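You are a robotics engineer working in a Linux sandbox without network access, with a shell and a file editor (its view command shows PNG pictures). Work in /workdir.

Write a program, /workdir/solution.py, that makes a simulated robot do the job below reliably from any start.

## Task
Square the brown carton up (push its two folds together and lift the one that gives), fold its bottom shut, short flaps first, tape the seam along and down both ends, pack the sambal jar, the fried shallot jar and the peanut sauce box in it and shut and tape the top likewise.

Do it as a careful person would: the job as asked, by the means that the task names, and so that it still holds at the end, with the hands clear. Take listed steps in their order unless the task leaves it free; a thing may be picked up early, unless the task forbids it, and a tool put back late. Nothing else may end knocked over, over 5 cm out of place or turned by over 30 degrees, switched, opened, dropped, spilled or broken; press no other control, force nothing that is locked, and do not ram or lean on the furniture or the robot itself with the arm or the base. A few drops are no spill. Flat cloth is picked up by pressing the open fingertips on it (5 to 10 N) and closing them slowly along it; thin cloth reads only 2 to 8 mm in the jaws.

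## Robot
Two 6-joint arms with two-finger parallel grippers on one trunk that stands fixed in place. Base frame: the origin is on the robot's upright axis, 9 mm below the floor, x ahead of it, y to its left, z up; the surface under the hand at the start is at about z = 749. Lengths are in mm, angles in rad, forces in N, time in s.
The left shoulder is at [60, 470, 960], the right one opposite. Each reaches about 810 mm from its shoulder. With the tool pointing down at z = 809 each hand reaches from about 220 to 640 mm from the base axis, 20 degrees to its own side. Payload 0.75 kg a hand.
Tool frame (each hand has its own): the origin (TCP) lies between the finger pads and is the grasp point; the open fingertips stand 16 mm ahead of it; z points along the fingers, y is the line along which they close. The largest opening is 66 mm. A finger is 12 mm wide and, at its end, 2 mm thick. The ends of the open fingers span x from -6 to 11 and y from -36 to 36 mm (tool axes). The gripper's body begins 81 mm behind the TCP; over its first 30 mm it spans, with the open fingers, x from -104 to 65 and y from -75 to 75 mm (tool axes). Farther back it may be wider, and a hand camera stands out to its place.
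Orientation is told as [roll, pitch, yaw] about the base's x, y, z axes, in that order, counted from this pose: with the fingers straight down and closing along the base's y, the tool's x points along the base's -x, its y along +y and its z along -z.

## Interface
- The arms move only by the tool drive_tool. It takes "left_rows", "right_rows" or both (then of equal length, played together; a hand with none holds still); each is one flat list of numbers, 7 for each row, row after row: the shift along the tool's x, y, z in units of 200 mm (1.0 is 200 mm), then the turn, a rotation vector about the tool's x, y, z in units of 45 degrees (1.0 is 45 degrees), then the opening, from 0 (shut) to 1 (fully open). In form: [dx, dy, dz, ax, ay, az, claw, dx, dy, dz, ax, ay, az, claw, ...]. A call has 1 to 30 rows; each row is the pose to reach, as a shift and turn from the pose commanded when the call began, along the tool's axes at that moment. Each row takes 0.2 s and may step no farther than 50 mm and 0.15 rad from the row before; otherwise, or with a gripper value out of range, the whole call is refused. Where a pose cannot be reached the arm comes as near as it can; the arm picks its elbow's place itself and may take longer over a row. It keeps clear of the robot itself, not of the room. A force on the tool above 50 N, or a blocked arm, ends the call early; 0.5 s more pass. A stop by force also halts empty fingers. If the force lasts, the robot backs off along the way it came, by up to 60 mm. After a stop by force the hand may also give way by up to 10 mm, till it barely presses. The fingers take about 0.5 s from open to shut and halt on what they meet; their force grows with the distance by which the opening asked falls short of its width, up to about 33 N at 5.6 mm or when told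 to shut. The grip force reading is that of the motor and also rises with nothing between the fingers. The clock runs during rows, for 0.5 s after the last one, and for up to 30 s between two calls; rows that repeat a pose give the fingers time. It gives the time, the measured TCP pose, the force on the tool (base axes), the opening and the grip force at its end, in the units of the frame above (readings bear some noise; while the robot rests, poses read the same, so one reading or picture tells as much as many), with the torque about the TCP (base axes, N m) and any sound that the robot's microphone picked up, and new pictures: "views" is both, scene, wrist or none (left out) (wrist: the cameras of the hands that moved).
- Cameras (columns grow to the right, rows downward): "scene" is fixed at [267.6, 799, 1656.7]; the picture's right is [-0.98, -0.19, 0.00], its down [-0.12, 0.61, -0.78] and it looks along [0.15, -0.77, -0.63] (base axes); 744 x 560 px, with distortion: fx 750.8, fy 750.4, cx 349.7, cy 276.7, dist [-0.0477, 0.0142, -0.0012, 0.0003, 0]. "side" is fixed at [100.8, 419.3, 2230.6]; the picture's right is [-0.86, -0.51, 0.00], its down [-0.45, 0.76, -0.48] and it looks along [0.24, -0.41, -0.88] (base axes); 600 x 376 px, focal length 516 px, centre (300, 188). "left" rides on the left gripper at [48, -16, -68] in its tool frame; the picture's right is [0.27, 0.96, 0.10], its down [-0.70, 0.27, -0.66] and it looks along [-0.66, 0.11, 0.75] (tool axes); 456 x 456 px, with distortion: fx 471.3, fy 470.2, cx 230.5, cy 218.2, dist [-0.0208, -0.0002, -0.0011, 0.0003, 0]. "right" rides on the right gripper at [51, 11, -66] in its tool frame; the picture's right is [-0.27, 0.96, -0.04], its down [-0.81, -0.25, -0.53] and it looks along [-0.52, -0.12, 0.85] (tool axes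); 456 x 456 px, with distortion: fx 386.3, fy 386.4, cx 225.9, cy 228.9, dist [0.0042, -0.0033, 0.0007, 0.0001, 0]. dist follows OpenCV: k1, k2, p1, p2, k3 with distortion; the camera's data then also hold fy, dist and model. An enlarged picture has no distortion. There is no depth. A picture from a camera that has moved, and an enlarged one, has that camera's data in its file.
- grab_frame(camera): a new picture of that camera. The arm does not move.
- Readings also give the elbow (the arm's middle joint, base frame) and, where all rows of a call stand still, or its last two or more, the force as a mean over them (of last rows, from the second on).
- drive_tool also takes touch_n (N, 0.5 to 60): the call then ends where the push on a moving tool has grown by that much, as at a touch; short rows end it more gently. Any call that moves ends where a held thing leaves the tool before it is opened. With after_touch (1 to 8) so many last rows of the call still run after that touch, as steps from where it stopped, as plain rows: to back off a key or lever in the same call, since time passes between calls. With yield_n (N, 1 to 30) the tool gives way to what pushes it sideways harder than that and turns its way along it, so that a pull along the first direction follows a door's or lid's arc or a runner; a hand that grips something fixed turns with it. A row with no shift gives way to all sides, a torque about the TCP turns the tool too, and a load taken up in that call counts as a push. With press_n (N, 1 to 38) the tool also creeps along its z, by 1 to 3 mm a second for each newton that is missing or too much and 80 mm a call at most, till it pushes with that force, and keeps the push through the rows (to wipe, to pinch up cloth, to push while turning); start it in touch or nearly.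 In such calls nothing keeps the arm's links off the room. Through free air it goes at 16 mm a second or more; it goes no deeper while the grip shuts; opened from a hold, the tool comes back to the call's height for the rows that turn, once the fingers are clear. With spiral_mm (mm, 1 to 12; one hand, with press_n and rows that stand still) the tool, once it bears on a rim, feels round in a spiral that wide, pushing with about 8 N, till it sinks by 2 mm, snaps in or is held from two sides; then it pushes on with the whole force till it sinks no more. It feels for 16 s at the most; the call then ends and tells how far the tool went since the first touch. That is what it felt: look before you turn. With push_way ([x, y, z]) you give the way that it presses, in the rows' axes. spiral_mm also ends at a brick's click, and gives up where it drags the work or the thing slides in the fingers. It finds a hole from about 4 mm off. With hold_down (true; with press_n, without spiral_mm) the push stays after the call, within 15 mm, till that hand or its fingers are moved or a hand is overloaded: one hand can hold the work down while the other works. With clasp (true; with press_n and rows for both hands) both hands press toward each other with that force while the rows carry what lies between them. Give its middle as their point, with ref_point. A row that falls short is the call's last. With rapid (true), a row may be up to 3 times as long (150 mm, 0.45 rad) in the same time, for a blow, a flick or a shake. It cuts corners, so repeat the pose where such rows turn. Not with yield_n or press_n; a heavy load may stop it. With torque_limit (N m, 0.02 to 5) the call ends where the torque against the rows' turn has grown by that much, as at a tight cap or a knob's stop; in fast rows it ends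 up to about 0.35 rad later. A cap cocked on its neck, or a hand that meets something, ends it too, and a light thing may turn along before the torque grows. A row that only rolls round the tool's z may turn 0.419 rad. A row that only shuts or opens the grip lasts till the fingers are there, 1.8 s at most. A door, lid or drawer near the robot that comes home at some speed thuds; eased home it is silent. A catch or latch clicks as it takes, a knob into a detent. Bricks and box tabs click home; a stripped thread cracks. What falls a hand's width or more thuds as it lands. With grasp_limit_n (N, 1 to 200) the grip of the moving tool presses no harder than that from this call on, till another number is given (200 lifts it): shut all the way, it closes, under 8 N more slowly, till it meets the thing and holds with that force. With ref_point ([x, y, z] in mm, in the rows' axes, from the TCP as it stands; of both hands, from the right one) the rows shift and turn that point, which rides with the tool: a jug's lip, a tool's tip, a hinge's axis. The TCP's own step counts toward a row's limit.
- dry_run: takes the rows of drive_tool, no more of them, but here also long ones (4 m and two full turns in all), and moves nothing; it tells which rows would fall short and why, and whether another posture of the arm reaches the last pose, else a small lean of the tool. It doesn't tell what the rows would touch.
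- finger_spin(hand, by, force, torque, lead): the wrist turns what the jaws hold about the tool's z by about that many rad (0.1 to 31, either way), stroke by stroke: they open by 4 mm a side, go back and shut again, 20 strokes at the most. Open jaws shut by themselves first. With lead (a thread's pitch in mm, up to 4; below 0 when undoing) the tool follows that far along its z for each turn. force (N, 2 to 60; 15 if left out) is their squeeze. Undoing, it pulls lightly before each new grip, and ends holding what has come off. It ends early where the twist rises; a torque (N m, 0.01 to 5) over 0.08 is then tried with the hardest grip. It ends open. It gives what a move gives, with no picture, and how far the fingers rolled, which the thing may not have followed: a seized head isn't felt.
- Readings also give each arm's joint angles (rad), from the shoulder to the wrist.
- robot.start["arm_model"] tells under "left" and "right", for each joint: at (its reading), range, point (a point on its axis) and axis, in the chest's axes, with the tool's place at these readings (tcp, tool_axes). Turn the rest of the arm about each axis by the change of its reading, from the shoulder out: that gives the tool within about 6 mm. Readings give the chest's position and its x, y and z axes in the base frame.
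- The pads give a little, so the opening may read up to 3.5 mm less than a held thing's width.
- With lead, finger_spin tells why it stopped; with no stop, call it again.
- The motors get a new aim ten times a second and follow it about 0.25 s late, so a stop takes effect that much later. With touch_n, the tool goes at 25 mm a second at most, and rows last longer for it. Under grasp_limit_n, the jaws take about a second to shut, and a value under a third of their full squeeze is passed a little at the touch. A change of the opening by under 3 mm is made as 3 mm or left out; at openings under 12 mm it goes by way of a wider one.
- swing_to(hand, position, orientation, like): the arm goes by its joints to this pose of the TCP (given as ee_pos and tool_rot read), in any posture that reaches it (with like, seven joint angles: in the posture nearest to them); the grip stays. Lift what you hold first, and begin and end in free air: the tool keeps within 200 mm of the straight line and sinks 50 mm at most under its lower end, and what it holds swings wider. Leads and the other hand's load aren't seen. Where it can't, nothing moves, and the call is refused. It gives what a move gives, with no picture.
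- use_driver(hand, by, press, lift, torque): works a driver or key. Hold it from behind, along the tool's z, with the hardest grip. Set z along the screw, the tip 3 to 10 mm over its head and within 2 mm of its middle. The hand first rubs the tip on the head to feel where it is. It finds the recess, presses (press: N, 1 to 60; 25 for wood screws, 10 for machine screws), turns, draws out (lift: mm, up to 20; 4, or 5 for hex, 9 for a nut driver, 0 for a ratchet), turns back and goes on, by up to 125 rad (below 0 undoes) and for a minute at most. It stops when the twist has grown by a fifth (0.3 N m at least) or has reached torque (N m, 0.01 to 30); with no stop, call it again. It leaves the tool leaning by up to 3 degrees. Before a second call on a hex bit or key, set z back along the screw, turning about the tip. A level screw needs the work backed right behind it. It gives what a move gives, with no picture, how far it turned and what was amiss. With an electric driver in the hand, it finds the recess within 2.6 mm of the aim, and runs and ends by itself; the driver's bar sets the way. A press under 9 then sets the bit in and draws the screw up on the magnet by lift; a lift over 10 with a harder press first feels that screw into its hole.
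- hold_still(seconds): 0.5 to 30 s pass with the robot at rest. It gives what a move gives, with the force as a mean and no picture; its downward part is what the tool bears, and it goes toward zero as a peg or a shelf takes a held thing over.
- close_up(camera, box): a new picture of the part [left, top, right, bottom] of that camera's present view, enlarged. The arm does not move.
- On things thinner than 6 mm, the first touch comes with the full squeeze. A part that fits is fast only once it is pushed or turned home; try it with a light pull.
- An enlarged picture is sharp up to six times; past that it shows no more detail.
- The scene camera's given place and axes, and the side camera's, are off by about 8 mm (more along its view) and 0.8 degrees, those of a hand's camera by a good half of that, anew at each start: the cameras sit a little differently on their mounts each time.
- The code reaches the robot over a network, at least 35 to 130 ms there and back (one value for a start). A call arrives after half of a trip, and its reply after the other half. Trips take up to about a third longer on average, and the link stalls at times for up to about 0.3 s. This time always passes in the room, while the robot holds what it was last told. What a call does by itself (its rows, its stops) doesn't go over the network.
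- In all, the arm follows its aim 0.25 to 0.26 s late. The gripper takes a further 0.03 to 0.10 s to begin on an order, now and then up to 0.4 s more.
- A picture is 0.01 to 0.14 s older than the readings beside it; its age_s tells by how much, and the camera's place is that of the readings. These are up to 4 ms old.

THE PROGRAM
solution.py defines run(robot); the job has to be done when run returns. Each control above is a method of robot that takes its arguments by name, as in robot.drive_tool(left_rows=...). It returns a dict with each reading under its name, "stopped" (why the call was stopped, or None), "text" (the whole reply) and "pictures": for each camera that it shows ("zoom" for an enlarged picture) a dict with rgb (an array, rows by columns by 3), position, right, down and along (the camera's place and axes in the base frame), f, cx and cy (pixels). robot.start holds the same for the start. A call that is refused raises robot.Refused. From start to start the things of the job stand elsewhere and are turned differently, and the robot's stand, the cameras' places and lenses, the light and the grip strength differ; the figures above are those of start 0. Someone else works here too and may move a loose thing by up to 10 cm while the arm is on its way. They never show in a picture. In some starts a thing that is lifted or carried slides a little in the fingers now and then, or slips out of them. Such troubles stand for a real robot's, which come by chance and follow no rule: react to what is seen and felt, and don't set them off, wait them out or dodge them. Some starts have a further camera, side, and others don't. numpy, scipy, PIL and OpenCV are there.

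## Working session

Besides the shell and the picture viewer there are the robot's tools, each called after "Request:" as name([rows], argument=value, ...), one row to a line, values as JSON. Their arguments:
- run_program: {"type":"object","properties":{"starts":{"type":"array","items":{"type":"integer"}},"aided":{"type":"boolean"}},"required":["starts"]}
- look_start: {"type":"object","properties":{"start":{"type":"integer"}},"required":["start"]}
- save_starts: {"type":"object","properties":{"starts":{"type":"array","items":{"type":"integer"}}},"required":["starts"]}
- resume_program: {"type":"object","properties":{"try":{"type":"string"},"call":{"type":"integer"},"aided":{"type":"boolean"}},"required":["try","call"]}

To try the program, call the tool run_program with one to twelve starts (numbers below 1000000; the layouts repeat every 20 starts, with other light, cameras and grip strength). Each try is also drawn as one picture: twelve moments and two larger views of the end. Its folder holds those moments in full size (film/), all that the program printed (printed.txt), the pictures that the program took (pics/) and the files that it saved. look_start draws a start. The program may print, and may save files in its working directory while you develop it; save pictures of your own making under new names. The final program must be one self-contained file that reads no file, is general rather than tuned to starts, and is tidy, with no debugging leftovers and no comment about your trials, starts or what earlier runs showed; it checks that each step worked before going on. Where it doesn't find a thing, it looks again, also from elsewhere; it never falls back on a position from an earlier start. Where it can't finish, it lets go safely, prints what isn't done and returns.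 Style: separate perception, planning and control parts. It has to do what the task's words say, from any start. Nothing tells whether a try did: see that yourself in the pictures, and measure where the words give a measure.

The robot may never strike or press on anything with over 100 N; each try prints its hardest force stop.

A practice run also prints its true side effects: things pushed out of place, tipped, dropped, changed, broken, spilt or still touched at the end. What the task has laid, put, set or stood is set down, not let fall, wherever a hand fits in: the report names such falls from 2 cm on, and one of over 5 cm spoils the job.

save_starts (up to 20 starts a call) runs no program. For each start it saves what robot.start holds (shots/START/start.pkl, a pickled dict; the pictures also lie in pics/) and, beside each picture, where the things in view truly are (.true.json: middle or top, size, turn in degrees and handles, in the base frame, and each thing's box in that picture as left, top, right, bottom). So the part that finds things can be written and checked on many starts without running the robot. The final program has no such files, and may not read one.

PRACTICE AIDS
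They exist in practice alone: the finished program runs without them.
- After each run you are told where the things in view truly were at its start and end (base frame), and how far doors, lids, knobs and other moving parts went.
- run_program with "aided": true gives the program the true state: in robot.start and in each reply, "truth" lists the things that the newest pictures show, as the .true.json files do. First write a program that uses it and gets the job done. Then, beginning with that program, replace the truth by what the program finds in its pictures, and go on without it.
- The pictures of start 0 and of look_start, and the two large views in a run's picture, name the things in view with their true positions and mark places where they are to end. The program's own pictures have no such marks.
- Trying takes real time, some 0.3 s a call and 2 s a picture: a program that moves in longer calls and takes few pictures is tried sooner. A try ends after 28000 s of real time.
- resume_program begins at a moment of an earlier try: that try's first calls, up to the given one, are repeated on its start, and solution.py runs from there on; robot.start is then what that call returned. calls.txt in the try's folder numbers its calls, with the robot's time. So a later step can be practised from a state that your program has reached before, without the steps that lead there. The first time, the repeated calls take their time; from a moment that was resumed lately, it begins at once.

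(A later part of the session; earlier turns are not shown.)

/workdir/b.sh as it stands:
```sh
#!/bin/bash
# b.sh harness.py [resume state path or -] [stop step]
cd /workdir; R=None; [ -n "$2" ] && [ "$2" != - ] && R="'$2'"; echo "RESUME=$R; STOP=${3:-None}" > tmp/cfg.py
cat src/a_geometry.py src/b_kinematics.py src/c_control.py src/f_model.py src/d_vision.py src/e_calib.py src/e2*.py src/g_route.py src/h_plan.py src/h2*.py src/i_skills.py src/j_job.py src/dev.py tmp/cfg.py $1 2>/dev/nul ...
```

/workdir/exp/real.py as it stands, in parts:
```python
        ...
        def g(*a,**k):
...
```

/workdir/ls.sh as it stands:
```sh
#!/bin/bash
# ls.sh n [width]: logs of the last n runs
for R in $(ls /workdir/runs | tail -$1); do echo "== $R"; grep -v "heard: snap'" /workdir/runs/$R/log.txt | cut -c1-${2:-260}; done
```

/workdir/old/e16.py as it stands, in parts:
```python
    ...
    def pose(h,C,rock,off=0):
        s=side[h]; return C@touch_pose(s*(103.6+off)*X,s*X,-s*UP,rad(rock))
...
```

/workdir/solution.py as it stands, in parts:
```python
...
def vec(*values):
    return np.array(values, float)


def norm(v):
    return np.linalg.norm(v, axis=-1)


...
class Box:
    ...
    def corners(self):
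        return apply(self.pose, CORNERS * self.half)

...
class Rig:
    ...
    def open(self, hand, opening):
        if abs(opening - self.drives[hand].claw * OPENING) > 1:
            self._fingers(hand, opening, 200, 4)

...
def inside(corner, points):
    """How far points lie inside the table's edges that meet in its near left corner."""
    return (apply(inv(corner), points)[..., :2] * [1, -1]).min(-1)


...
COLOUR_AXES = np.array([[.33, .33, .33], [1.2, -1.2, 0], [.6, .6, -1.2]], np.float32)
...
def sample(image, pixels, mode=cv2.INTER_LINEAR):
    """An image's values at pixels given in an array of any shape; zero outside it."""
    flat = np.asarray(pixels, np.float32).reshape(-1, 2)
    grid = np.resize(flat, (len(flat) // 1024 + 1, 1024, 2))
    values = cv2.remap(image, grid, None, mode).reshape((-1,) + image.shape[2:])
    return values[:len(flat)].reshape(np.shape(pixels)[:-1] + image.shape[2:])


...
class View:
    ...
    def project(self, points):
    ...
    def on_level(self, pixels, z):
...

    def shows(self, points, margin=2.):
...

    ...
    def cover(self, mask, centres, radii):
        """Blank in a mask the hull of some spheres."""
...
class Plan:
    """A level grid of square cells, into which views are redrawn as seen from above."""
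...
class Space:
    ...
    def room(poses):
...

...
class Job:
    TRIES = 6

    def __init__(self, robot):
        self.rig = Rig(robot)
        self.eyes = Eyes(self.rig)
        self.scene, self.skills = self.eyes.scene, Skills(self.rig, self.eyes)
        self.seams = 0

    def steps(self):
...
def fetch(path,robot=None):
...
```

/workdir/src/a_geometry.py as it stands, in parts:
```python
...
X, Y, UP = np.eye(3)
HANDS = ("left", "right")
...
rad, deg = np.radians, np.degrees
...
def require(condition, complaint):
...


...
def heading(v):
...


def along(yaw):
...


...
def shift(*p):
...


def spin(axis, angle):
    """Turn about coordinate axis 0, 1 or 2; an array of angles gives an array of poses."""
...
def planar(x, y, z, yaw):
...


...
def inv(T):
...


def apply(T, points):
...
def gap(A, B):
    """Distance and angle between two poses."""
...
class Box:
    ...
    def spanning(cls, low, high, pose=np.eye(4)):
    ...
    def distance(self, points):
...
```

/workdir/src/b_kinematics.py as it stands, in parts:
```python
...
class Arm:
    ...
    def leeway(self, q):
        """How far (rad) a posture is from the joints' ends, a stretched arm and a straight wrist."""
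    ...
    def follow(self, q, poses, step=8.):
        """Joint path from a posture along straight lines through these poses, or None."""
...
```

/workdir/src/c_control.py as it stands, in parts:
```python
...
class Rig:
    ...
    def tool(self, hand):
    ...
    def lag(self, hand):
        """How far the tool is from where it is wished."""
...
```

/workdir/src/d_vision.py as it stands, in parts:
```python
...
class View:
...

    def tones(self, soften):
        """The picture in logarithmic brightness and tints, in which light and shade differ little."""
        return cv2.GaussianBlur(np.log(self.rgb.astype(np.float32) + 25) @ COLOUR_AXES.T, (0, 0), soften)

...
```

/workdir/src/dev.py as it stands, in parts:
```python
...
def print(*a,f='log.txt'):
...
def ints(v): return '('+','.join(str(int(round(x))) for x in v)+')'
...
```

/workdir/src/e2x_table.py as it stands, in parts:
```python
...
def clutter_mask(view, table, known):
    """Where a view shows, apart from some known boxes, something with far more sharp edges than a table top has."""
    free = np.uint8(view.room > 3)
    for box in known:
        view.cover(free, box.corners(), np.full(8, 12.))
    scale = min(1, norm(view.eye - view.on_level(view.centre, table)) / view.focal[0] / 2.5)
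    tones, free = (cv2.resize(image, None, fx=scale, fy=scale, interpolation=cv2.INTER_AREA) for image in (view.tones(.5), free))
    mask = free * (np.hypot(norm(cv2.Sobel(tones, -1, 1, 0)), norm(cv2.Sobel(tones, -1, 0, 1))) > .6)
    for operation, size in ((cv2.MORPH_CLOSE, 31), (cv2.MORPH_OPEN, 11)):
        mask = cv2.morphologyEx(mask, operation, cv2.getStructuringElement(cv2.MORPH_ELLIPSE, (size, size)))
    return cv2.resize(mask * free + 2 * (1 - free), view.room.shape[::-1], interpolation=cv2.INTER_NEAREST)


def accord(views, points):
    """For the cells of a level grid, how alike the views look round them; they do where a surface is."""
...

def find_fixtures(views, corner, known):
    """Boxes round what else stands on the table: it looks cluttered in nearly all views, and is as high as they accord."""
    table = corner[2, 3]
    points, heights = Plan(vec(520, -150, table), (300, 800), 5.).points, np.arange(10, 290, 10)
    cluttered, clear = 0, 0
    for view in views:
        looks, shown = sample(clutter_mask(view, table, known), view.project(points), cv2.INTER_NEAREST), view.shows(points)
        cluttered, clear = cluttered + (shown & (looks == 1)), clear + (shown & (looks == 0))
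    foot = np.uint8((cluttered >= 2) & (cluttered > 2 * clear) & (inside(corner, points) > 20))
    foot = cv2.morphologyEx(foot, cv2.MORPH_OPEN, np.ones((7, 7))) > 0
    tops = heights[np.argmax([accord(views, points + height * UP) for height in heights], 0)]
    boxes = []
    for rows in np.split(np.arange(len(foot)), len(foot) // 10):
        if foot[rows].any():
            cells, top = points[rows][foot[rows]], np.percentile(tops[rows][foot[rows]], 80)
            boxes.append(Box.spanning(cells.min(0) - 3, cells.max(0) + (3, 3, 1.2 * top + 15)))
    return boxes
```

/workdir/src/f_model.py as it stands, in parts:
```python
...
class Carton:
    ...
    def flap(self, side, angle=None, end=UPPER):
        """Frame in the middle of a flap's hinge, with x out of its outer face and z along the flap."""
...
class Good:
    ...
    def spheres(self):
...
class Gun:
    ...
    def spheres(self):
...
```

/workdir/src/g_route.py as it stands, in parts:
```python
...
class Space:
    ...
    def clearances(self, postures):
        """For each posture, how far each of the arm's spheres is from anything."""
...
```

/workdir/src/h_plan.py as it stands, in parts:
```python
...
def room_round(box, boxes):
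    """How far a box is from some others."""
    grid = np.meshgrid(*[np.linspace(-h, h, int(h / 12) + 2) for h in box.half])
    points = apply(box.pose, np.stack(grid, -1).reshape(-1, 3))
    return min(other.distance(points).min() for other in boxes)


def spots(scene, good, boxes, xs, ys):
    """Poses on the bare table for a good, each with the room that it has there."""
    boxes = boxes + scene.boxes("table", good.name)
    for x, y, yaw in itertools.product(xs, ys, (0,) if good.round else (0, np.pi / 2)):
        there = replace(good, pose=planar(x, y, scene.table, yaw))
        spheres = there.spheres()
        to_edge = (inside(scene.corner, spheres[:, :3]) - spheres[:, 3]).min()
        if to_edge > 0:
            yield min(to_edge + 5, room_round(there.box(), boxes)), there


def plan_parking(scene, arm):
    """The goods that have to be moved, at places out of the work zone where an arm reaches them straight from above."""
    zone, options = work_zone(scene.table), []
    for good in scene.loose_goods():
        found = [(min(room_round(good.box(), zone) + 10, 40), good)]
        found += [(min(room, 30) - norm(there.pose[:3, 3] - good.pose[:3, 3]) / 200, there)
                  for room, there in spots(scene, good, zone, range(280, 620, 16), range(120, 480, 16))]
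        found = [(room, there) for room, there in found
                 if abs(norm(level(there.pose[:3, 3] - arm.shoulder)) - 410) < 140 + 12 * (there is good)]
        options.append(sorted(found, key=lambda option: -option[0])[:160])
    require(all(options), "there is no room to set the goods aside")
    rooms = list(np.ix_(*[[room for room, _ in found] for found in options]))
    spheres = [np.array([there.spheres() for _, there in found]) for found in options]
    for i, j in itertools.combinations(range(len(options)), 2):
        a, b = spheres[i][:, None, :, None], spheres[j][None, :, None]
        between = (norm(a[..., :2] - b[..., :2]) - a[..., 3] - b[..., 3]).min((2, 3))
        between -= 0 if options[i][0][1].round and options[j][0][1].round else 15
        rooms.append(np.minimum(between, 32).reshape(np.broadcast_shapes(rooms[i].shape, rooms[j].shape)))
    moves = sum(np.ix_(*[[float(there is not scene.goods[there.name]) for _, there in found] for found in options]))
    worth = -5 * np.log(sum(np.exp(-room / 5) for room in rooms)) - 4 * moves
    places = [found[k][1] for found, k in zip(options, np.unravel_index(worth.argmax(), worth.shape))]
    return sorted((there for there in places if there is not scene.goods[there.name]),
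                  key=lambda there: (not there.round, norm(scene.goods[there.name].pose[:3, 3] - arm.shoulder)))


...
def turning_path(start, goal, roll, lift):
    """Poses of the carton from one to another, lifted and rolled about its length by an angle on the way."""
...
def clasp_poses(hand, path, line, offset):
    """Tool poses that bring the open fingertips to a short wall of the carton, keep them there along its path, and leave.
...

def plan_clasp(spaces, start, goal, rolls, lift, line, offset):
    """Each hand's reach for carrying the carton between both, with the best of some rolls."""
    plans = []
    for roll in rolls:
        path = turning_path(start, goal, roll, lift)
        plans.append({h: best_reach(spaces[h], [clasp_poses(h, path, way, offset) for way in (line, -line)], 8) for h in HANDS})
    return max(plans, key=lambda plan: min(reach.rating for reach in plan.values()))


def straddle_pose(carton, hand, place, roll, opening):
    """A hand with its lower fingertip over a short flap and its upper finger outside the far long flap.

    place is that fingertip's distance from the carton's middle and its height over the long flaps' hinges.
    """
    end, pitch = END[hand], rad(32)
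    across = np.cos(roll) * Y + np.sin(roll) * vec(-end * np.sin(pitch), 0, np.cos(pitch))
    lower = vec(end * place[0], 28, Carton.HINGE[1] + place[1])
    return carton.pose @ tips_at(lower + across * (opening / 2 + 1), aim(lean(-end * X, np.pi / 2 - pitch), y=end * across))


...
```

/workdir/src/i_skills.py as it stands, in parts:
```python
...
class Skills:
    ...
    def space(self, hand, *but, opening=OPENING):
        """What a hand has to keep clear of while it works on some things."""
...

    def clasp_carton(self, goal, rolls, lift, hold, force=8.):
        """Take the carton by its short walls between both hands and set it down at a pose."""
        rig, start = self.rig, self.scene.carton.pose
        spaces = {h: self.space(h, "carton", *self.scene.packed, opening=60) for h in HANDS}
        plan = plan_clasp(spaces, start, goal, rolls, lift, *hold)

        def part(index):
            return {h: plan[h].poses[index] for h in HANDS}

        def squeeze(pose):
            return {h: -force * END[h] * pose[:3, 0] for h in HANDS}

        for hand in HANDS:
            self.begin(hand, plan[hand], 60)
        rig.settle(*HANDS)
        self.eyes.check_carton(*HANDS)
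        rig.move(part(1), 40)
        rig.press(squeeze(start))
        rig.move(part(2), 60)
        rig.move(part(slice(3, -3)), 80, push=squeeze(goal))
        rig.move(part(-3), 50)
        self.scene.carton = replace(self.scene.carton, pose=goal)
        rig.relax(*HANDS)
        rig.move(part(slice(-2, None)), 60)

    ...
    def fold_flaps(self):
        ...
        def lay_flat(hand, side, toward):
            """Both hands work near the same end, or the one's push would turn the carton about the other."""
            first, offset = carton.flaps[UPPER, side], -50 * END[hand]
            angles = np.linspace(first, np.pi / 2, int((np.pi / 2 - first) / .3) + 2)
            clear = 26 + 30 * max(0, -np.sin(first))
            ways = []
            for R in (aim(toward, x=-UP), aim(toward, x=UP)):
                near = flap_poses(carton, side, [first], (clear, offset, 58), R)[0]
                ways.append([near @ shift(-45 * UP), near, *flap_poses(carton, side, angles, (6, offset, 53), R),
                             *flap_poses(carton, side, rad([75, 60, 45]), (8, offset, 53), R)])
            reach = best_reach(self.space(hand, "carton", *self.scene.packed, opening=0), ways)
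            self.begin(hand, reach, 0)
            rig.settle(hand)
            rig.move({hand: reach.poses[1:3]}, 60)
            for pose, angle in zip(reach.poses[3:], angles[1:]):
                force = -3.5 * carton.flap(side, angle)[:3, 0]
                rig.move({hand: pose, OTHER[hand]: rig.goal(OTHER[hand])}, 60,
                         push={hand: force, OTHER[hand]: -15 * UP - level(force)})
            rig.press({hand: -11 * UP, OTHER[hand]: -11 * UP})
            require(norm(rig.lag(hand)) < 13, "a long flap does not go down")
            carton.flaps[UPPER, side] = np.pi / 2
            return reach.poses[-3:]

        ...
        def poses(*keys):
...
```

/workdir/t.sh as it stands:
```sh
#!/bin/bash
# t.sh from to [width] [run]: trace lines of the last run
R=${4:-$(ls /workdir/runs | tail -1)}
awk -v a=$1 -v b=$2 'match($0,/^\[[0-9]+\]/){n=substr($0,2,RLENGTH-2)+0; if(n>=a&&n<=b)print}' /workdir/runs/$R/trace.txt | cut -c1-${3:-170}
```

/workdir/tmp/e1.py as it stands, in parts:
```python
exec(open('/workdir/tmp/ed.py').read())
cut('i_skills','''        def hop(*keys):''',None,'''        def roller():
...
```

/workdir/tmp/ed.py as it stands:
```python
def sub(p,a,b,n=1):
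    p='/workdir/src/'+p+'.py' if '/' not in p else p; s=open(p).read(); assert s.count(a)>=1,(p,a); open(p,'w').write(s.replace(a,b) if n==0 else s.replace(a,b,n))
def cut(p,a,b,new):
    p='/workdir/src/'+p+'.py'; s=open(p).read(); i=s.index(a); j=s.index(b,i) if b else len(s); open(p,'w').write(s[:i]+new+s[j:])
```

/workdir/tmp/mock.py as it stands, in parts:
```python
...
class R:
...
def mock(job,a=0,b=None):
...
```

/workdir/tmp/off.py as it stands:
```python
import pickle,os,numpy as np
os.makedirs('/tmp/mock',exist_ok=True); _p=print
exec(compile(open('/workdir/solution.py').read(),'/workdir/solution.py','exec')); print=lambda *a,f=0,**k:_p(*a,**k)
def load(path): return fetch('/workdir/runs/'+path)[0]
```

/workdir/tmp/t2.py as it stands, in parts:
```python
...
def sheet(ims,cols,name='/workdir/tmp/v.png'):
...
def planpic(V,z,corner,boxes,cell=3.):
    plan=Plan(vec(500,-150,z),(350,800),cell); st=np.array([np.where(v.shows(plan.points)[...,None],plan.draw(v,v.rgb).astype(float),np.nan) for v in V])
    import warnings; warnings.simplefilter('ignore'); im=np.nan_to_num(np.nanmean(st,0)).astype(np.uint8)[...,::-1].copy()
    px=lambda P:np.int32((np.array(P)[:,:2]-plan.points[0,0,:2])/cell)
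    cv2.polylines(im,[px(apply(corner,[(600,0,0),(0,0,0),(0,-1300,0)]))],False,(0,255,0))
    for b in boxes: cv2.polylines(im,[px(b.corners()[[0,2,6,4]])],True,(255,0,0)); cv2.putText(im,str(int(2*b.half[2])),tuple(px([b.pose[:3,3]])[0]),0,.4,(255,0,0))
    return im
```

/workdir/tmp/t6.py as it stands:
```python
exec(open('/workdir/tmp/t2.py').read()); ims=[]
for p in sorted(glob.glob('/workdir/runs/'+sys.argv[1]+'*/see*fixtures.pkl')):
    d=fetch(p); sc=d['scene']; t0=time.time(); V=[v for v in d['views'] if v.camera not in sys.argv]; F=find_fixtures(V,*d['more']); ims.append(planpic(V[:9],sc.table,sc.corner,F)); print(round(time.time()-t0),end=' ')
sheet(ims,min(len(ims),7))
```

```bash
cd /workdir && ./b.sh exp/real.py 056_start1/state199.pkl 6 && sed -i 's/TRIES = 6/TRIES = 1/' solution.py; cat > tmp/f1.py <<'EOF'
exec(open('/workdir/tmp/t2.py').read()); ims=[]
def cm(view, table, known, off, axes, th):
    free = np.uint8(view.room > 3)
    for box in known: view.cover(free, box.corners(), np.full(8, 12.))
    scale = min(1, norm(view.eye - view.on_level(view.centre, table)) / view.focal[0] / 2.5)
    T=cv2.GaussianBlur(np.log(view.rgb.astype(np.float32) + off) @ COLOUR_AXES.T, (0, 0), .5)*np.float32(axes)
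    tones, free = (cv2.resize(image, None, fx=scale, fy=scale, interpolation=cv2.INTER_AREA) for image in (T, free))
    mask = free * (np.hypot(norm(cv2.Sobel(tones, -1, 1, 0)), norm(cv2.Sobel(tones, -1, 0, 1))) > th)
    for operation, size in ((cv2.MORPH_CLOSE, 31), (cv2.MORPH_OPEN, 11)):
        mask = cv2.morphologyEx(mask, operation, cv2.getStructuringElement(cv2.MORPH_ELLIPSE, (size, size)))
    return cv2.resize(mask * free + 2 * (1 - free), view.room.shape[::-1], interpolation=cv2.INTER_NEAREST)
D=[fetch(p) for p in sorted(glob.glob('/workdir/runs/056*/see*fixtures.pkl'))]
for off,axes,th in((25,(1,1,1),.6),(50,(1,1,.4),.5)):
  for d in D:
    corner,known=d['more']; table=corner[2,3]; points=Plan(vec(520, -150, table), (300, 800), 5.).points; a=b=0
    for view in d['views']:
        looks, shown = sample(cm(view, table, known,off,axes,th), view.project(points), cv2.INTER_NEAREST), view.shows(points)
        a,b=a+(shown&(looks==1)),b+(shown&(looks==0))
    foot=cv2.morphologyEx(np.uint8((a>=2)&(a>2*b)&(inside(corner,points)>20)), cv2.MORPH_OPEN, np.ones((7, 7))) > 0
    im=np.dstack([np.uint8(255*a/(a+b+.01))]*3); im[foot]=(0,0,255); im[abs(inside(corner,points))<3]=(0,255,0); ims.append(np.pad(im,((2,2),(2,2),(0,0)),constant_values=255))
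sheet(ims,6)
EOF
python3 tmp/f1.py
```

```text
(no output)
```

View /workdir/tmp/v.png

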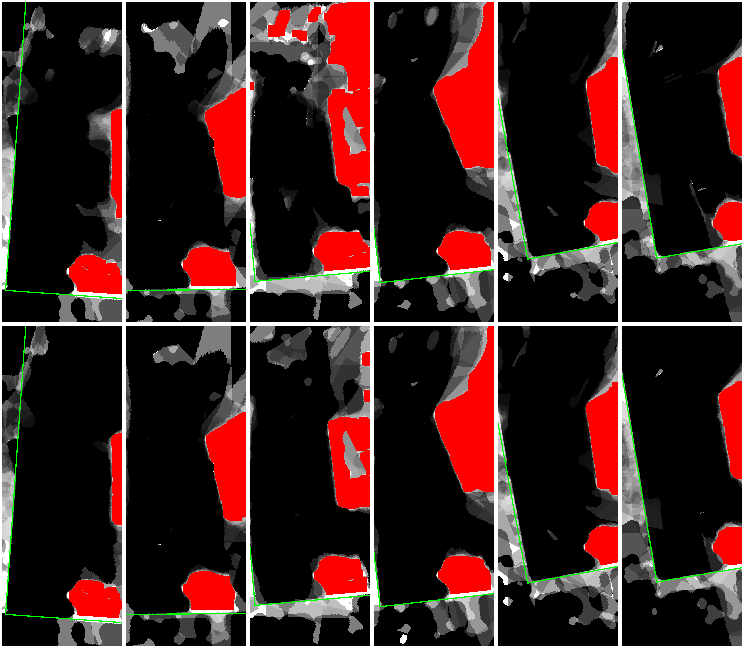

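Request:
resume_program(try="056_start1", call=199, aided=true)

```text
start 1: the program ran to its end; ended at 729 s after 178 calls; force stops 0; side effects: none; picture: runs/060_start1/film.png
truly, at the start (base frame, mm): brown carton middle [431.0, -157.0, 732.0], turned -104.0 degrees; sambal jar middle [399.0, 157.0, 767.0], turned -88.0 degrees; brown carton inside top [390.0, -147.0, 804.0], turned -104.0 degrees; fried shallot jar middle [419.0, 230.0, 767.0], turned -68.0 degrees; peanut sauce box middle [544.0, 101.0, 750.0], turned 100.0 degrees; brown carton left bottom flap middle [361.0, -109.0, 738.0], turned to 0.0 degrees (shut 90.0, open 0.0); brown carton front bottom flap middle [350.0, -137.0, 732.0], turned to 0.0 degrees (shut 90.0, open 0.0); brown carton left wall middle [438.0, -128.0, 738.0], turned to 2.0 degrees (shut 90.0, open 0.0); brown carton back bottom flap middle [317.0, -273.0, 741.0], turned to 0.0 degrees (shut 90.0, open 0.0); brown carton back wall middle [398.0, -293.0, 741.0], turned to 178.0 degrees (shut 90.0, open 0.0); brown carton right bottom flap middle [314.0, -304.0, 735.0], turned to -0.0 degrees (shut 90.0, open 0.0); brown carton left top flap middle [516.0, -146.0, 738.0], turned to 0.0 degrees (shut 90.0, open 0.0); brown carton front top flap middle [513.0, -177.0, 732.0], turned to 0.0 degrees (shut 90.0, open 0.0); brown carton right wall middle [391.0, -322.0, 735.0], turned to 2.0 degrees (shut 90.0, open 0.0); brown carton back top flap middle [480.0, -313.0, 741.0], turned to 0.0 degrees (shut 90.0, open 0.0); brown carton right top flap middle [469.0, -341.0, 735.0], turned to -0.0 degrees (shut 90.0, open 0.0)
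truly, at the end (base frame, mm): brown carton middle [348.0, -90.0, 849.0], turned -64.0 degrees; sambal jar middle [311.0, 307.0, 767.0], turned -79.0 degrees; brown carton inside top [413.0, -59.0, 891.0], turned -64.0 degrees; fried shallot jar middle [425.0, 444.0, 767.0], turned -10.0 degrees; peanut sauce box middle [487.0, 327.0, 750.0], turned -90.0 degrees; brown carton left bottom flap middle [383.0, 1.0, 894.0], turned to 90.0 degrees (shut 90.0, open 0.0); brown carton left wall middle [368.0, 33.0, 849.0], turned to 89.8 degrees (shut 90.0, open 0.0); brown carton right bottom flap middle [442.0, -118.0, 894.0], turned to 90.0 degrees (shut 90.0, open 0.0); brown carton front bottom flap middle [380.0, -75.0, 897.0], turned to 90.3 degrees (shut 90.0, open 0.0); brown carton back bottom flap middle [445.0, -43.0, 897.0], turned to 90.3 degrees (shut 90.0, open 0.0); brown carton right wall middle [458.0, -150.0, 849.0], turned to 89.8 degrees (shut 90.0, open 0.0); brown carton back wall middle [477.0, -27.0, 849.0], turned to 90.2 degrees (shut 90.0, open 0.0); brown carton left top flap middle [368.0, 33.0, 769.0], turned to 0.0 degrees (shut 90.0, open 0.0); brown carton right top flap middle [458.0, -150.0, 769.0], turned to -0.0 degrees (shut 90.0, open 0.0); brown carton front top flap middle [349.0, -90.0, 766.0], turned to 0.9 degrees (shut 90.0, open 0.0); brown carton back top flap middle [477.0, -27.0, 766.0], turned to 0.9 degrees (shut 90.0, open 0.0)
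truly, parts that move: brown carton left bottom flap turns from 90 (shut) to 0 (open) degrees: 0 at the start, 0 to 99.1 on the way, 90 at the end; brown carton front bottom flap turns from 90 (shut) to 0 (open) degrees: 0 at the start, 0 to 90.4 on the way, 90.3 at the end; brown carton left wall turns from 90 (shut) to 0 (open) degrees: 2 at the start, 2 to 134.8 on the way, 89.8 at the end; brown carton back bottom flap turns from 90 (shut) to 0 (open) degrees: 0 at the start, 0 to 90.3 on the way, 90.3 at the end; brown carton back wall turns from 90 (shut) to 0 (open) degrees: 178 at the start, 45.2 to 178 on the way, 90.2 at the end; brown carton right bottom flap turns from 90 (shut) to 0 (open) degrees: -0 at the start, -0 to 98.8 on the way, 90 at the end; brown carton left top flap turns from 90 (shut) to 0 (open) degrees: 0 at the start, 0 to 0 on the way, 0 at the end; brown carton front top flap turns from 90 (shut) to 0 (open) degrees: 0 at the start, -0.6 to 6.2 on the way, 0.9 at the end
```

```bash
cd /workdir && ./ls.sh 1; ./t.sh 218 250 | grep fold_f | sed -E 's/fold_f:2//; s/ t0//' | cut -c1-125 | sed -n '5,26p'; cat > tmp/e.py <<'EOF'
exec(open('/workdir/tmp/ed.py').read())
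sub('d_vision','def tones(self, soften):','def tones(self, soften, dark=25):')
sub('d_vision','astype(np.float32) + 25) @','astype(np.float32) + dark) @')
sub('e2x_table','''    tones, free = (cv2.resize(image, None, fx=scale, fy=scale, interpolation=cv2.INTER_AREA) for image in (view.tones(.5), free))
''','''    tones = view.tones(.5, 50) * np.float32([1, 1, .4])
    tones, free = (cv2.resize(image, None, fx=scale, fy=scale, interpolation=cv2.INTER_AREA) for image in (tones, free))
''')
sub('e2x_table','0, 1))) > .6)','0, 1))) > .5)')
cut('e2x_table','    foot = np.uint8((cluttered',None,'''    foot = np.uint8((cluttered >= 2) & (cluttered > 2 * clear) & (inside(corner @ shift(50 * X), points) > 20))
    _, patches = cv2.connectedComponents(cv2.morphologyEx(foot, cv2.MORPH_OPEN, np.ones((7, 7))))
    tops = heights[np.argmax([accord(views, points + height * UP) for height in heights], 0)]
    boxes = []
    for rows in np.split(np.arange(len(foot)), len(foot) // 10):
        for patch in np.setdiff1d(patches[rows], 0):
            cells, top = points[rows][patches[rows] == patch], np.percentile(tops[rows][patches[rows] == patch], 80)
            boxes.append(Box.spanning(cells.min(0) - 3, cells.max(0) + (3, 3, 1.2 * top + 15)))
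    return boxes
''')
EOF
python3 tmp/e.py; ./b.sh exp/real.py; python3 tmp/t6.py 056; for s in 5 8; do cut -c1-250 runs/056_start$s/log.txt | head -9; done
```

```text
== 060_start1
199-258 fold 152s C(422,15,849) y-91 t0 s0 f(87,52,87,52)  
258-377 tape 283s C(413,-58,849) y-64 t0 s0 f(90,90,90,90)  rips 16 snaps 1
[222] 366 C(414,18,849) y-89 s1 f(96,51,86,0) |l e(-1,-2,1) p(0,0,0) o0 
[223] 366 C(414,18,849) y-89 s1 f(96,51,86,0) |l e(0,1,-1) p(0,0,0) o0 
[224] 366 C(414,18,849) y-89 s1 f(96,51,86,0) |l e(-1,2,-2) p(0,0,0) o0 
[225] 366 C(414,18,849) y-89 s1 f(96,51,86,0) |l e(-1,-1,1) p(0,0,0) o0 
[226] 366 C(414,18,849) y-89 s1 f(96,51,86,0) |l e(3,0,2) p(0,0,0) o0 
[227] 366 C(414,18,850) y-89 s1 f(96,51,86,2) |l e(-4,-3,0) p(0,0,0) o0 
[228] 366 C(416,17,850) y-89 s1 f(97,51,86,16) |l e(-4,-3,-1) p(3,0,-1) o0 |r e(-1,1,-1) p(-3,0,-15) o42 
[229] 366 C(416,17,850) y-89 s1 f(97,51,86,26) |l e(-7,-3,-1) p(3,0,-2) o0 |r e(-1,1,-1) p(-3,0,-15) o42 
[230] 366 C(417,16,850) y-89 s1 f(97,52,86,40) |l e(-8,-5,0) p(2,0,-2) o0 |r e(-1,0,-2) p(-2,0,-15) o42 
[231] 366 C(420,15,851) y-90 t1 s0 f(98,53,87,56) |l e(-7,-6,2) p(2,0,-3) o0 |r e(0,-1,-2) p(-2,0,-15) o42 
[232] 366 C(421,14,851) y-90 t1 s-0 f(98,53,88,72) |l e(-6,-6,3) p(1,0,-3) o0 |r e(1,-1,-2) p(-1,0,-15) o42 
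[233] 366 C(422,14,849) y-91 s-0 f(97,54,90,90) |l e(-7,-6,2) p(0,0,-4) o0 |r e(0,-1,-2) p(0,0,-15) o41 
[234] 366 C(421,14,849) y-91 s-0 f(97,53,90,90) |l e(-7,-5,2) p(0,0,-11) o0 |r e(0,-1,-2) p(0,0,-11) o42 
[235] 367 C(421,14,849) y-91 s-0 f(90,37,90,90) |r e(1,-2,2) p(0,0,-5) o60 
[236] 367 C(422,14,849) y-91 s-0 f(90,30,90,90) |r e(0,1,2) p(0,0,0) o60 
[237] 367 C(422,14,849) y-91 s-0 f(90,29,90,90) |r e(-1,1,2) p(0,0,0) o60 
[238] 369 C(422,14,849) y-91 s-0 f(90,29,90,90) |r e(-1,1,2) p(0,0,0) o0 
[239] 369 C(422,14,849) y-91 s-0 f(90,29,90,90) |r e(2,0,1) p(0,0,0) o0 
[240] 369 C(422,14,849) y-91 s-0 f(90,29,90,90) |r e(0,-1,2) p(0,0,0) o0 
[241] 369 C(422,14,849) y-91 s-0 f(90,29,90,90) |r e(1,0,0) p(0,0,0) o0 
[242] 369 C(422,14,849) y-91 s-0 f(90,29,90,90) |r e(0,0,1) p(0,0,0) o0 
[243] 369 C(422,14,849) y-91 s0 f(90,44,90,90) |l e(-6,-5,2) p(2,0,-15) o0 |r e(-2,0,0) p(-2,0,-2) o0 
3 3 3 3 3 3 calibrated 18 18 (-2,1,0)
0-61 survey 129s   
  @134 [('carry', 2135), ('require', 28)] C(361,-191,806) y-95 t90 s88 f(0,0,0,0)
Trying to set the goods aside: the peanut sauce box cannot be set down where it should
  @197 [('carry', 2135), ('require', 28)] C(361,-191,806) y-95 t90 s88 f(0,0,0,0)
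Trying to set the goods aside: the peanut sauce box cannot be set down where it should
  @259 [('carry', 2135), ('require', 28)] C(361,-191,806) y-95 t90 s88 f(0,0,0,0)
Trying to set the goods aside: the peanut sauce box cannot be set down where it should
  @321 [('carry', 2135), ('require', 28)] C(361,-191,806) y-95 t90 s88 f(0,0,0,0)
calibrated 18 18 (2,-3,0)
0-60 survey 123s   
60-144 set_goods_aside 159s   
144-199 square_up 125s C(425,-47,822) y-85 t90 s-2 f(0,0,0,0)  
  @199 [('clasp_carton', 2247), ('begin', 2094), ('require', 28)] C(425,-47,822) y-85 t90 s-2 f(0,0,0,0)
Trying to stand it bottom up: the left hand cannot reach its work
  @217 [('clasp_carton', 2247), ('begin', 2094), ('require', 28)] C(425,-48,822) y-85 t90 s-2 f(0,0,0,0)
Trying to stand it bottom up: the left hand cannot reach its work
  @235 [('clasp_carton', 2247), ('begin', 2094), ('require', 28)] C(425,-48,822) y-85 t90 s-2 f(0,0,0,0)
```

View /workdir/tmp/v.png

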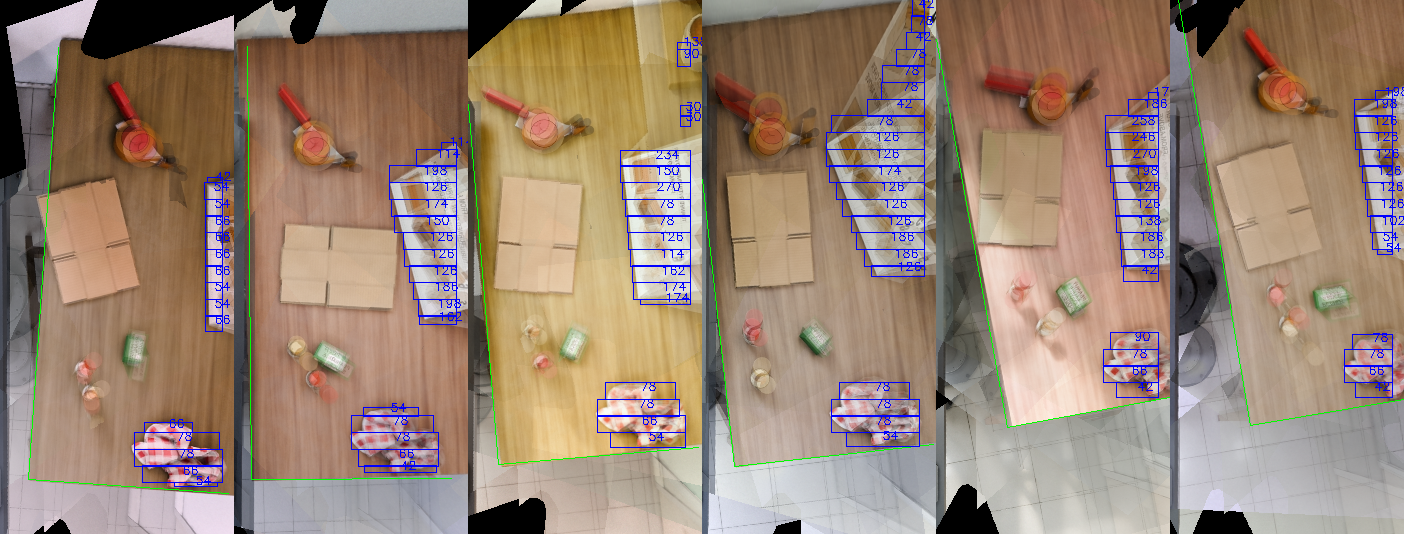

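```bash
cd /workdir && cat > tmp/e.py <<'EOF'
exec(open('/workdir/tmp/ed.py').read())
sub('i_skills','require(norm(rig.lag(hand)) < 13,','require(-4.5 < rig.lag(hand)[2] < 9,')
sub('i_skills','force = -3.5 * carton.flap(side','force = -4 * carton.flap(side')
EOF
python3 tmp/e.py; ./b.sh exp/real.py; cat > tmp/why.py <<'EOF'
__name__='x'; exec(open('/workdir/tmp/mock.py').read())
def refix(job,run):
    d=fetch(glob.glob(f'/workdir/runs/{run}/see*fixtures.pkl')[-1]); job.scene.fixtures=find_fixtures(d['views'],*d['more'])
LOG=[]; _br=best_reach
def best_reach(space,ways,room=20.):
    r=_br(space,ways,room); LOG.append((space,r,[f.name for f in traceback.extract_stack()[-4:-1]])); return r
def why(space,r,st):
    if r.posture is None: print(st,space.arm.hand,'no posture',ints(r.poses[0][:3,3]),ints(r.poses[-1][:3,3])); return
    path=space.arm.follow(r.posture,r.poses[1:],30.); C=space.clearances(path); i,j=np.unravel_index(C.argmin(),C.shape); c,rr=space.arm.spheres(path,space.opening,space.held)
    b=min(space.boxes,key=lambda b:b.distance(c[i,j]))
    print(st,space.arm.hand,f'{r.rating:.2f} leeway {space.arm.leeway(path).min():.2f} clear {C.min():.0f} at {i}/{len(path)} sphere',ints(c[i,j]),rr[j],'tool',ints(apply(inv(space.arm.tool(path[i])),c[i,j])),'box',ints(b.pose[:3,3]),ints(b.half),round(b.distance(c[i,j])-rr[j]))
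if len(sys.argv)>1:
  for path in sys.argv[2:]:
    job,i,n,T=fetch('/workdir/runs/'+path,R())
    if path<'057': refix(job,path.split('/')[0])
    LOG.clear(); m=mock(job,i); print(path,m,[(g.name[:4],ints(g.pose[:2,3]),round(deg(heading(g.pose[:,0])))) for g in job.scene.goods.values()])
    if m!='ok':
        for x in LOG[-int(sys.argv[1]):]: why(*x)
EOF
python3 tmp/why.py 4 056_start2/state6?.pkl 2>&1 | tail -1; ls runs/056_start2/state*; python3 tmp/why.py 8 056_start5/state61.pkl;  python3 tmp/why.py 2 056_start8/state199.pkl 056_start8/state60.pkl
```

```text
FileNotFoundError: [Errno 2] No such file or directory: '/workdir/runs/056_start2/state6?.pkl'
runs/056_start2/state0.pkl
runs/056_start2/state115.pkl
runs/056_start2/state164.pkl
runs/056_start2/state187.pkl
runs/056_start2/state243.pkl
runs/056_start2/state286.pkl
runs/056_start2/state304.pkl
runs/056_start2/state322.pkl
runs/056_start2/state340.pkl
runs/056_start2/state358.pkl
runs/056_start2/state60.pkl
056_start5/state61.pkl FAIL set the goods aside Trouble('the peanut sauce box cannot be set down where it should') [('set_goods_aside', 2581), ('carry', 2174), ('require', 28)] [('samb', '(312,360)', 0), ('frie', '(280,264)', 0), ('pean', '(402,12)', 0)]
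['set_goods_aside', 'plan_carry', 'plan_grasp'] left 0.58 leeway 0.17 clear 22 at 6/7 sphere (398,47,757) 2.0 tool (4,34,14) box (825,-150,366) (675,1050,366) 22
['set_goods_aside', 'plan_carry', 'plan_grasp'] left -0.47 leeway 0.56 clear -7 at 5/6 sphere (535,299,807) 9.0 tool (13,-47,-36) box (670,322,768) (133,26,39) -7
['set_goods_aside', 'plan_carry', 'plan_grasp'] left 1.00 leeway 0.31 clear 22 at 6/7 sphere (399,47,756) 2.0 tool (4,34,14) box (825,-150,366) (675,1050,366) 22
['set_goods_aside', 'plan_carry', 'plan_grasp'] left -0.33 leeway 0.25 clear -7 at 5/6 sphere (535,284,800) 9.0 tool (13,-47,-36) box (670,272,768) (133,26,39) -7
['set_goods_aside', 'plan_carry', 'plan_grasp'] left 1.00 leeway 0.33 clear 22 at 6/7 sphere (401,47,756) 2.0 tool (4,35,14) box (825,-150,366) (675,1050,366) 22
['set_goods_aside', 'plan_carry', 'plan_grasp'] left -0.33 leeway 0.51 clear -7 at 5/6 sphere (535,332,805) 9.0 tool (-13,47,-36) box (670,322,768) (133,26,39) -7
['set_goods_aside', 'plan_carry', 'plan_grasp'] left 0.90 leeway 0.27 clear 21 at 6/7 sphere (402,47,755) 2.0 tool (4,34,14) box (825,-150,366) (675,1050,366) 21
['set_goods_aside', 'plan_carry', 'plan_grasp'] left -0.33 leeway 0.41 clear -7 at 5/6 sphere (535,343,798) 9.0 tool (-13,47,-36) box (670,322,768) (133,26,39) -7
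056_start8/state199.pkl FAIL stand it bottom up Trouble('the left hand cannot reach its work') [('turn_bottom_up', 2626), ('clasp_carton', 2286), ('begin', 2133), ('require', 28)] [('samb', '(395,265)', 0), ('frie', '(479,279)', 0), ('pean', '(551,234)', 90)]
['turn_bottom_up', 'clasp_carton', 'plan_clasp'] left -0.80 leeway 0.41 clear -9 at 21/24 sphere (410,233,803) 14.0 tool (-8,64,-86) box (395,265,785) (27,27,37) -9
['turn_bottom_up', 'clasp_carton', 'plan_clasp'] right 1.00 leeway 0.40 clear 38 at 1/24 sphere (431,-255,800) 15.0 tool (46,15,-77) box (825,-150,374) (675,1050,374) 38
056_start8/state60.pkl FAIL stand it bottom up Trouble('the left hand cannot reach its work') [('turn_bottom_up', 2626), ('clasp_carton', 2286), ('begin', 2133), ('require', 28)] [('samb', '(392,264)', 0), ('frie', '(472,280)', 0), ('pean', '(552,232)', 90)]
['turn_bottom_up', 'clasp_carton', 'plan_clasp'] left -0.85 leeway 0.43 clear -10 at 21/24 sphere (410,233,803) 14.0 tool (-8,64,-86) box (392,264,785) (27,27,37) -10
['turn_bottom_up', 'clasp_carton', 'plan_clasp'] right 1.00 leeway 0.41 clear 38 at 1/24 sphere (423,-249,800) 15.0 tool (46,15,-77) box (825,-150,374) (675,1050,374) 38
```

```bash
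cd /workdir && cat > tmp/e.py <<'EOF'
exec(open('/workdir/tmp/ed.py').read())
cut('h_plan','def spots(','def plan_parking','''def berth(good):
    """Spheres that cover a good and the open fingers beside it; at a jar, those may turn to wherever there is room."""
    fingers = [(0, 0 if good.round else side * 47, good.size[2]) for side in (-1, 1)]
    return np.r_[good.spheres(), np.c_[apply(good.pose, fingers), [20, 20]]]


def spots(scene, good, zone, xs, ys):
    """Poses on the bare table for a good, each with the room that it has there."""
    boxes = scene.boxes("table", good.name)
    for x, y, yaw in itertools.product(xs, ys, (0,) if good.round else (0, np.pi / 2)):
        there = replace(good, pose=planar(x, y, scene.table, yaw))
        centres, radii = berth(there)[:, :3], berth(there)[:, 3]
        to_edge = (inside(scene.corner, centres) - radii)[:2].min()
        if to_edge > 0:
            to_things = min((box.distance(centres) - radii).min() for box in boxes)
            yield min(to_edge + 5, to_things + 5, room_round(there.box(), zone)), there


''')
sub('h_plan','return min(other.distance(points).min() for other in boxes)','return min((other.distance(points).min() for other in boxes), default=np.inf)')
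sub('h_plan','np.array([there.spheres() for _, there in found])','np.array([berth(there) for _, there in found])')
sub('h_plan','        between -= 0 if options[i][0][1].round and options[j][0][1].round else 15\n','')
cut('h_plan','def plan_clasp(','def straddle_pose','''def plan_clasp(spaces, start, goals, rolls, lift, line, offset):
    """The first of some goals to which the carton can well be carried between both hands, and each hand's reach for that."""
    plans = []
    for goal, roll in itertools.product(goals, rolls):
        path = turning_path(start, goal, roll, lift)
        reaches = {h: best_reach(spaces[h], [clasp_poses(h, path, way, offset) for way in (line, -line)], 8) for h in HANDS}
        plans.append((min(reach.rating for reach in reaches.values()) - gap(goal, goals[0])[0] / 150, goal, reaches))
    return max(plans, key=lambda plan: plan[0])[1:]


''')
sub('i_skills','''    def clasp_carton(self, goal, rolls, lift, hold, force=8.):
        """Take the carton by its short walls between both hands and set it down at a pose."""''','''    def clasp_carton(self, goal, rolls, lift, hold, force=8.):
        """Take the carton by its short walls between both hands and set it down at a pose, or as near as there is room."""''')
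sub('i_skills','        plan = plan_clasp(spaces, start, goal, rolls, lift, *hold)','        goal, plan = plan_clasp(spaces, start, [shift(-short * Y) @ goal for short in (0, 15, 35, 60)], rolls, lift, *hold)')
EOF
python3 tmp/e.py; ./b.sh exp/real.py; time python3 tmp/why.py 2 056_start2/state60.pkl 056_start5/state61.pkl 056_start8/state60.pkl $(cd runs; ls 056_start{1,9,14}/state[56]?.pkl)
```

```text
056_start2/state60.pkl ok [('samb', '(404,-53)', -88), ('frie', '(400,81)', 92), ('pean', '(408,15)', -178)]
056_start5/state61.pkl FAIL stand it upright Trouble('the right hand cannot reach its work') [('turn_upright', 2653), ('clasp_carton', 2293), ('begin', 2140), ('require', 28)] [('samb', '(312,360)', 0), ('frie', '(280,264)', 0), ('pean', '(472,296)', 0)]
['turn_upright', 'clasp_carton', 'plan_clasp'] left no posture (350,68,849) (415,110,850)
['turn_upright', 'clasp_carton', 'plan_clasp'] right -1.16 leeway 0.17 clear -13 at 1/35 sphere (552,-346,871) 30.0 tool (0,0,-200) box (685,-378,792) (133,26,63) -13
056_start8/state60.pkl FAIL fold its bottom shut Trouble('the carton does not get to its place') [('fold', 2637), ('bring_carton', 2625)] [('samb', '(392,264)', 0), ('frie', '(472,280)', 0), ('pean', '(552,248)', 0)]
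['shift_carton', 'clasp_carton', 'plan_clasp'] left 1.00 leeway 0.43 clear 20 at 0/9 sphere (401,209,841) 15.0 tool (57,-11,-79) box (392,264,785) (27,27,37) 20
['shift_carton', 'clasp_carton', 'plan_clasp'] right 1.00 leeway 0.54 clear 30 at 1/9 sphere (418,-268,796) 18.0 tool (-98,-11,-113) box (825,-150,374) (675,1050,374) 30
056_start1/state58.pkl ok [('samb', '(404,-53)', -88), ('frie', '(400,81)', 92), ('pean', '(408,15)', -178)]
056_start14/state60.pkl ok [('samb', '(404,-53)', -88), ('frie', '(400,81)', 92), ('pean', '(408,15)', -178)]
056_start9/state59.pkl ok [('samb', '(404,-53)', -88), ('frie', '(400,81)', 92), ('pean', '(408,15)', -178)]
real	1m55.835s
user	1m55.643s
sys	0m0.416s
```

```bash
cd /workdir && cat > tmp/f2.py <<'EOF'
exec(open('/workdir/tmp/t2.py').read()); ims=[]; pics=[]
for s in (5,14,2,8):
    d=fetch(glob.glob(f'/workdir/runs/056_start{s}/see*fixtures.pkl')[0]); V=d['views']; corner,known=d['more']; table=corner[2,3]
    points, heights = Plan(vec(520, -150, table), (300, 800), 5.).points, np.arange(0, 290, 10)
    A=np.array([accord(V, points + h * UP) for h in heights]); tops=heights[A.argmax(0)]
    im=cv2.applyColorMap(np.uint8(tops*.9),cv2.COLORMAP_JET); im=np.uint8(im*np.clip(A.max(0)/2,0,1)[...,None]); ims.append(cv2.resize(im,None,fx=1.5,fy=1.5))
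    if s==5:
        pics=[v for v in V if v.camera=='scene'][0].rgb[...,::-1]
        for r in (100,120,140): print(ints(points[r,0]),tops[r,60:110:3],np.round(A.max(0)[r,60:110:3],1))
        print(points[0,60:110:3,0])
cv2.imwrite('/workdir/tmp/v.png',np.hstack(ims+[cv2.resize(pics,(638,ims[0].shape[0]))]))
EOF
python3 tmp/f2.py
```

```text
(220,-450,732) [  0   0   0  30  90  90  90  80  80 160 140 130  80  80  70  70  10] [11.5 11.  10.   8.2  5.9  6.7  6.4  4.9  3.5  2.7  1.8  1.4  1.4  1.4  1.4  1.3  1.2]
(220,-350,732) [  0   0   0   0   0   0   0  50  90  90  80  80 130  60  60   0  50] [ 8.1  9.5 11.2 11.5 11.   9.9  7.8  5.9  4.8  4.9  3.8  2.6  1.7  1.1  0.8  0.5  0.4]
(220,-250,732) [ 10   0   0   0   0   0   0   0   0   0   0  90  90 140 140 190 190] [6.3 5.9 5.2 5.5 7.3 8.9 9.4 9.1 8.2 6.4 3.6 3.4 2.6 1.7 1.3 1.  0.9]
[520. 535. 550. 565. 580. 595. 610. 625. 640. 655. 670. 685. 700. 715. 730. 745. 760.]
```

View /workdir/tmp/v.png

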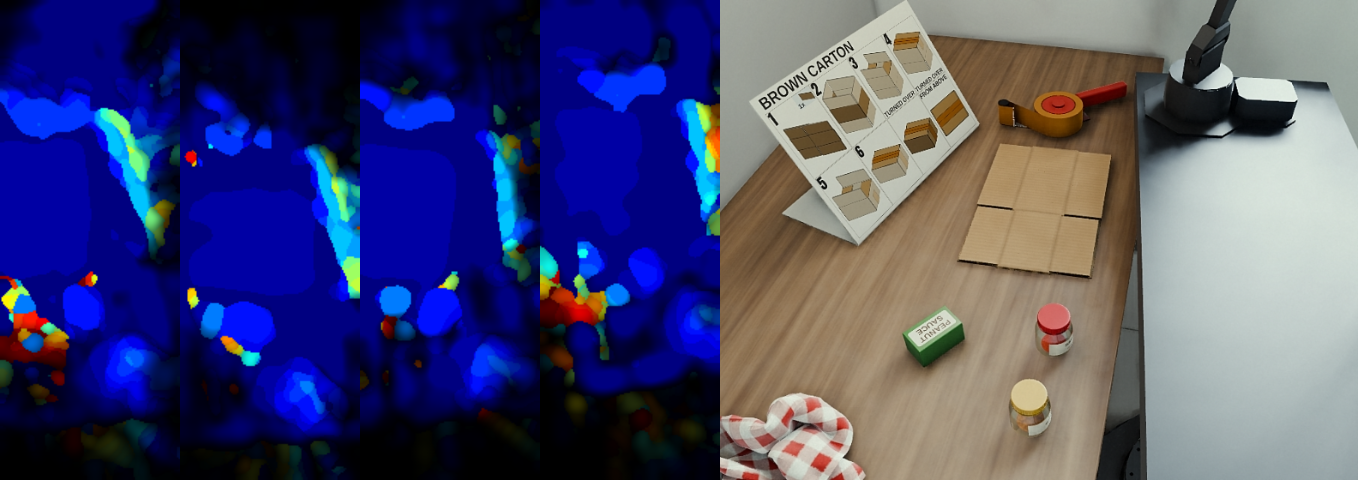

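```bash
cd /workdir && cat > tmp/e.py <<'EOF'
exec(open('/workdir/tmp/ed.py').read())
cut('e2x_table','    tops = heights[np.argmax',None,'''    accords = np.array([accord(views, points + height * UP) for height in heights])
    tops, sureness, boxes = heights[accords.argmax(0)], accords.max(0), []
    for patch, strip in itertools.product(range(1, count), range(len(foot) // 10)):
        cells = (patches == patch) & (np.arange(len(foot)) // 10 == strip)[:, None]
        if cells.any():
            sure = cells & (sureness >= np.percentile(sureness[cells], 65))
            boxes.append(fixture_on(points[cells], np.percentile(tops[sure], 85)))
    return boxes
''')
sub('e2x_table','    _, patches =','    count, patches =')
sub('e2x_table','def find_fixtures(','''def fixture_on(cells, height):
    """Box round something on some cells of the table. What is high is taken for the leaflet, which leans back from its foot."""
    if height < 75:
        return Box.spanning(cells.min(0) - 3, cells.max(0) + (3, 3, 1.2 * height + 15))
    front = np.array([cells[cells[:, 1] == y].min(0) for y in np.unique(cells[:, 1])])
    turn = spin(2, min(rad([0, -10, 10, -20, 20]), key=lambda yaw: np.ptp(front @ along(yaw))))
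    front = apply(inv(turn), front)
    return Box.spanning((-3, -10, 0), (200, np.ptp(front[:, 1]) + 10, 330), turn @ shift(front.min(0)) @ spin(1, rad(15)))


def find_fixtures(''')
sub('/workdir/tmp/t2.py','b.corners()[[0,2,6,4]]','b.corners()[[0,2,6,4]]')
EOF
python3 tmp/e.py; ./b.sh exp/real.py; python3 tmp/t6.py 056; cat > tmp/f3.py <<'EOF'
exec(open('/workdir/tmp/t2.py').read()); ims=[]
for s in (5,14):
    d=fetch(glob.glob(f'/workdir/runs/056_start{s}/see*fixtures.pkl')[0]); V=d['views']; v=[v for v in V if v.camera=='scene'][0]; im=v.rgb[...,::-1].copy()
    for b in find_fixtures(V,*d['more']): cv2.polylines(im,[np.int32(v.project(b.corners()[[0,1,3,2]]))],True,(255,0,0))
    ims.append(cv2.resize(im,(702,528)))
cv2.imwrite('/workdir/tmp/v.png',cv2.resize(np.vstack([cv2.imread('/workdir/tmp/v.png')[:,:1404],np.hstack(ims)]),None,fx=.8,fy=.8,interpolation=cv2.INTER_AREA))
EOF
python3 tmp/f3.py
```

```text
3 3 3 3 3 3 
```

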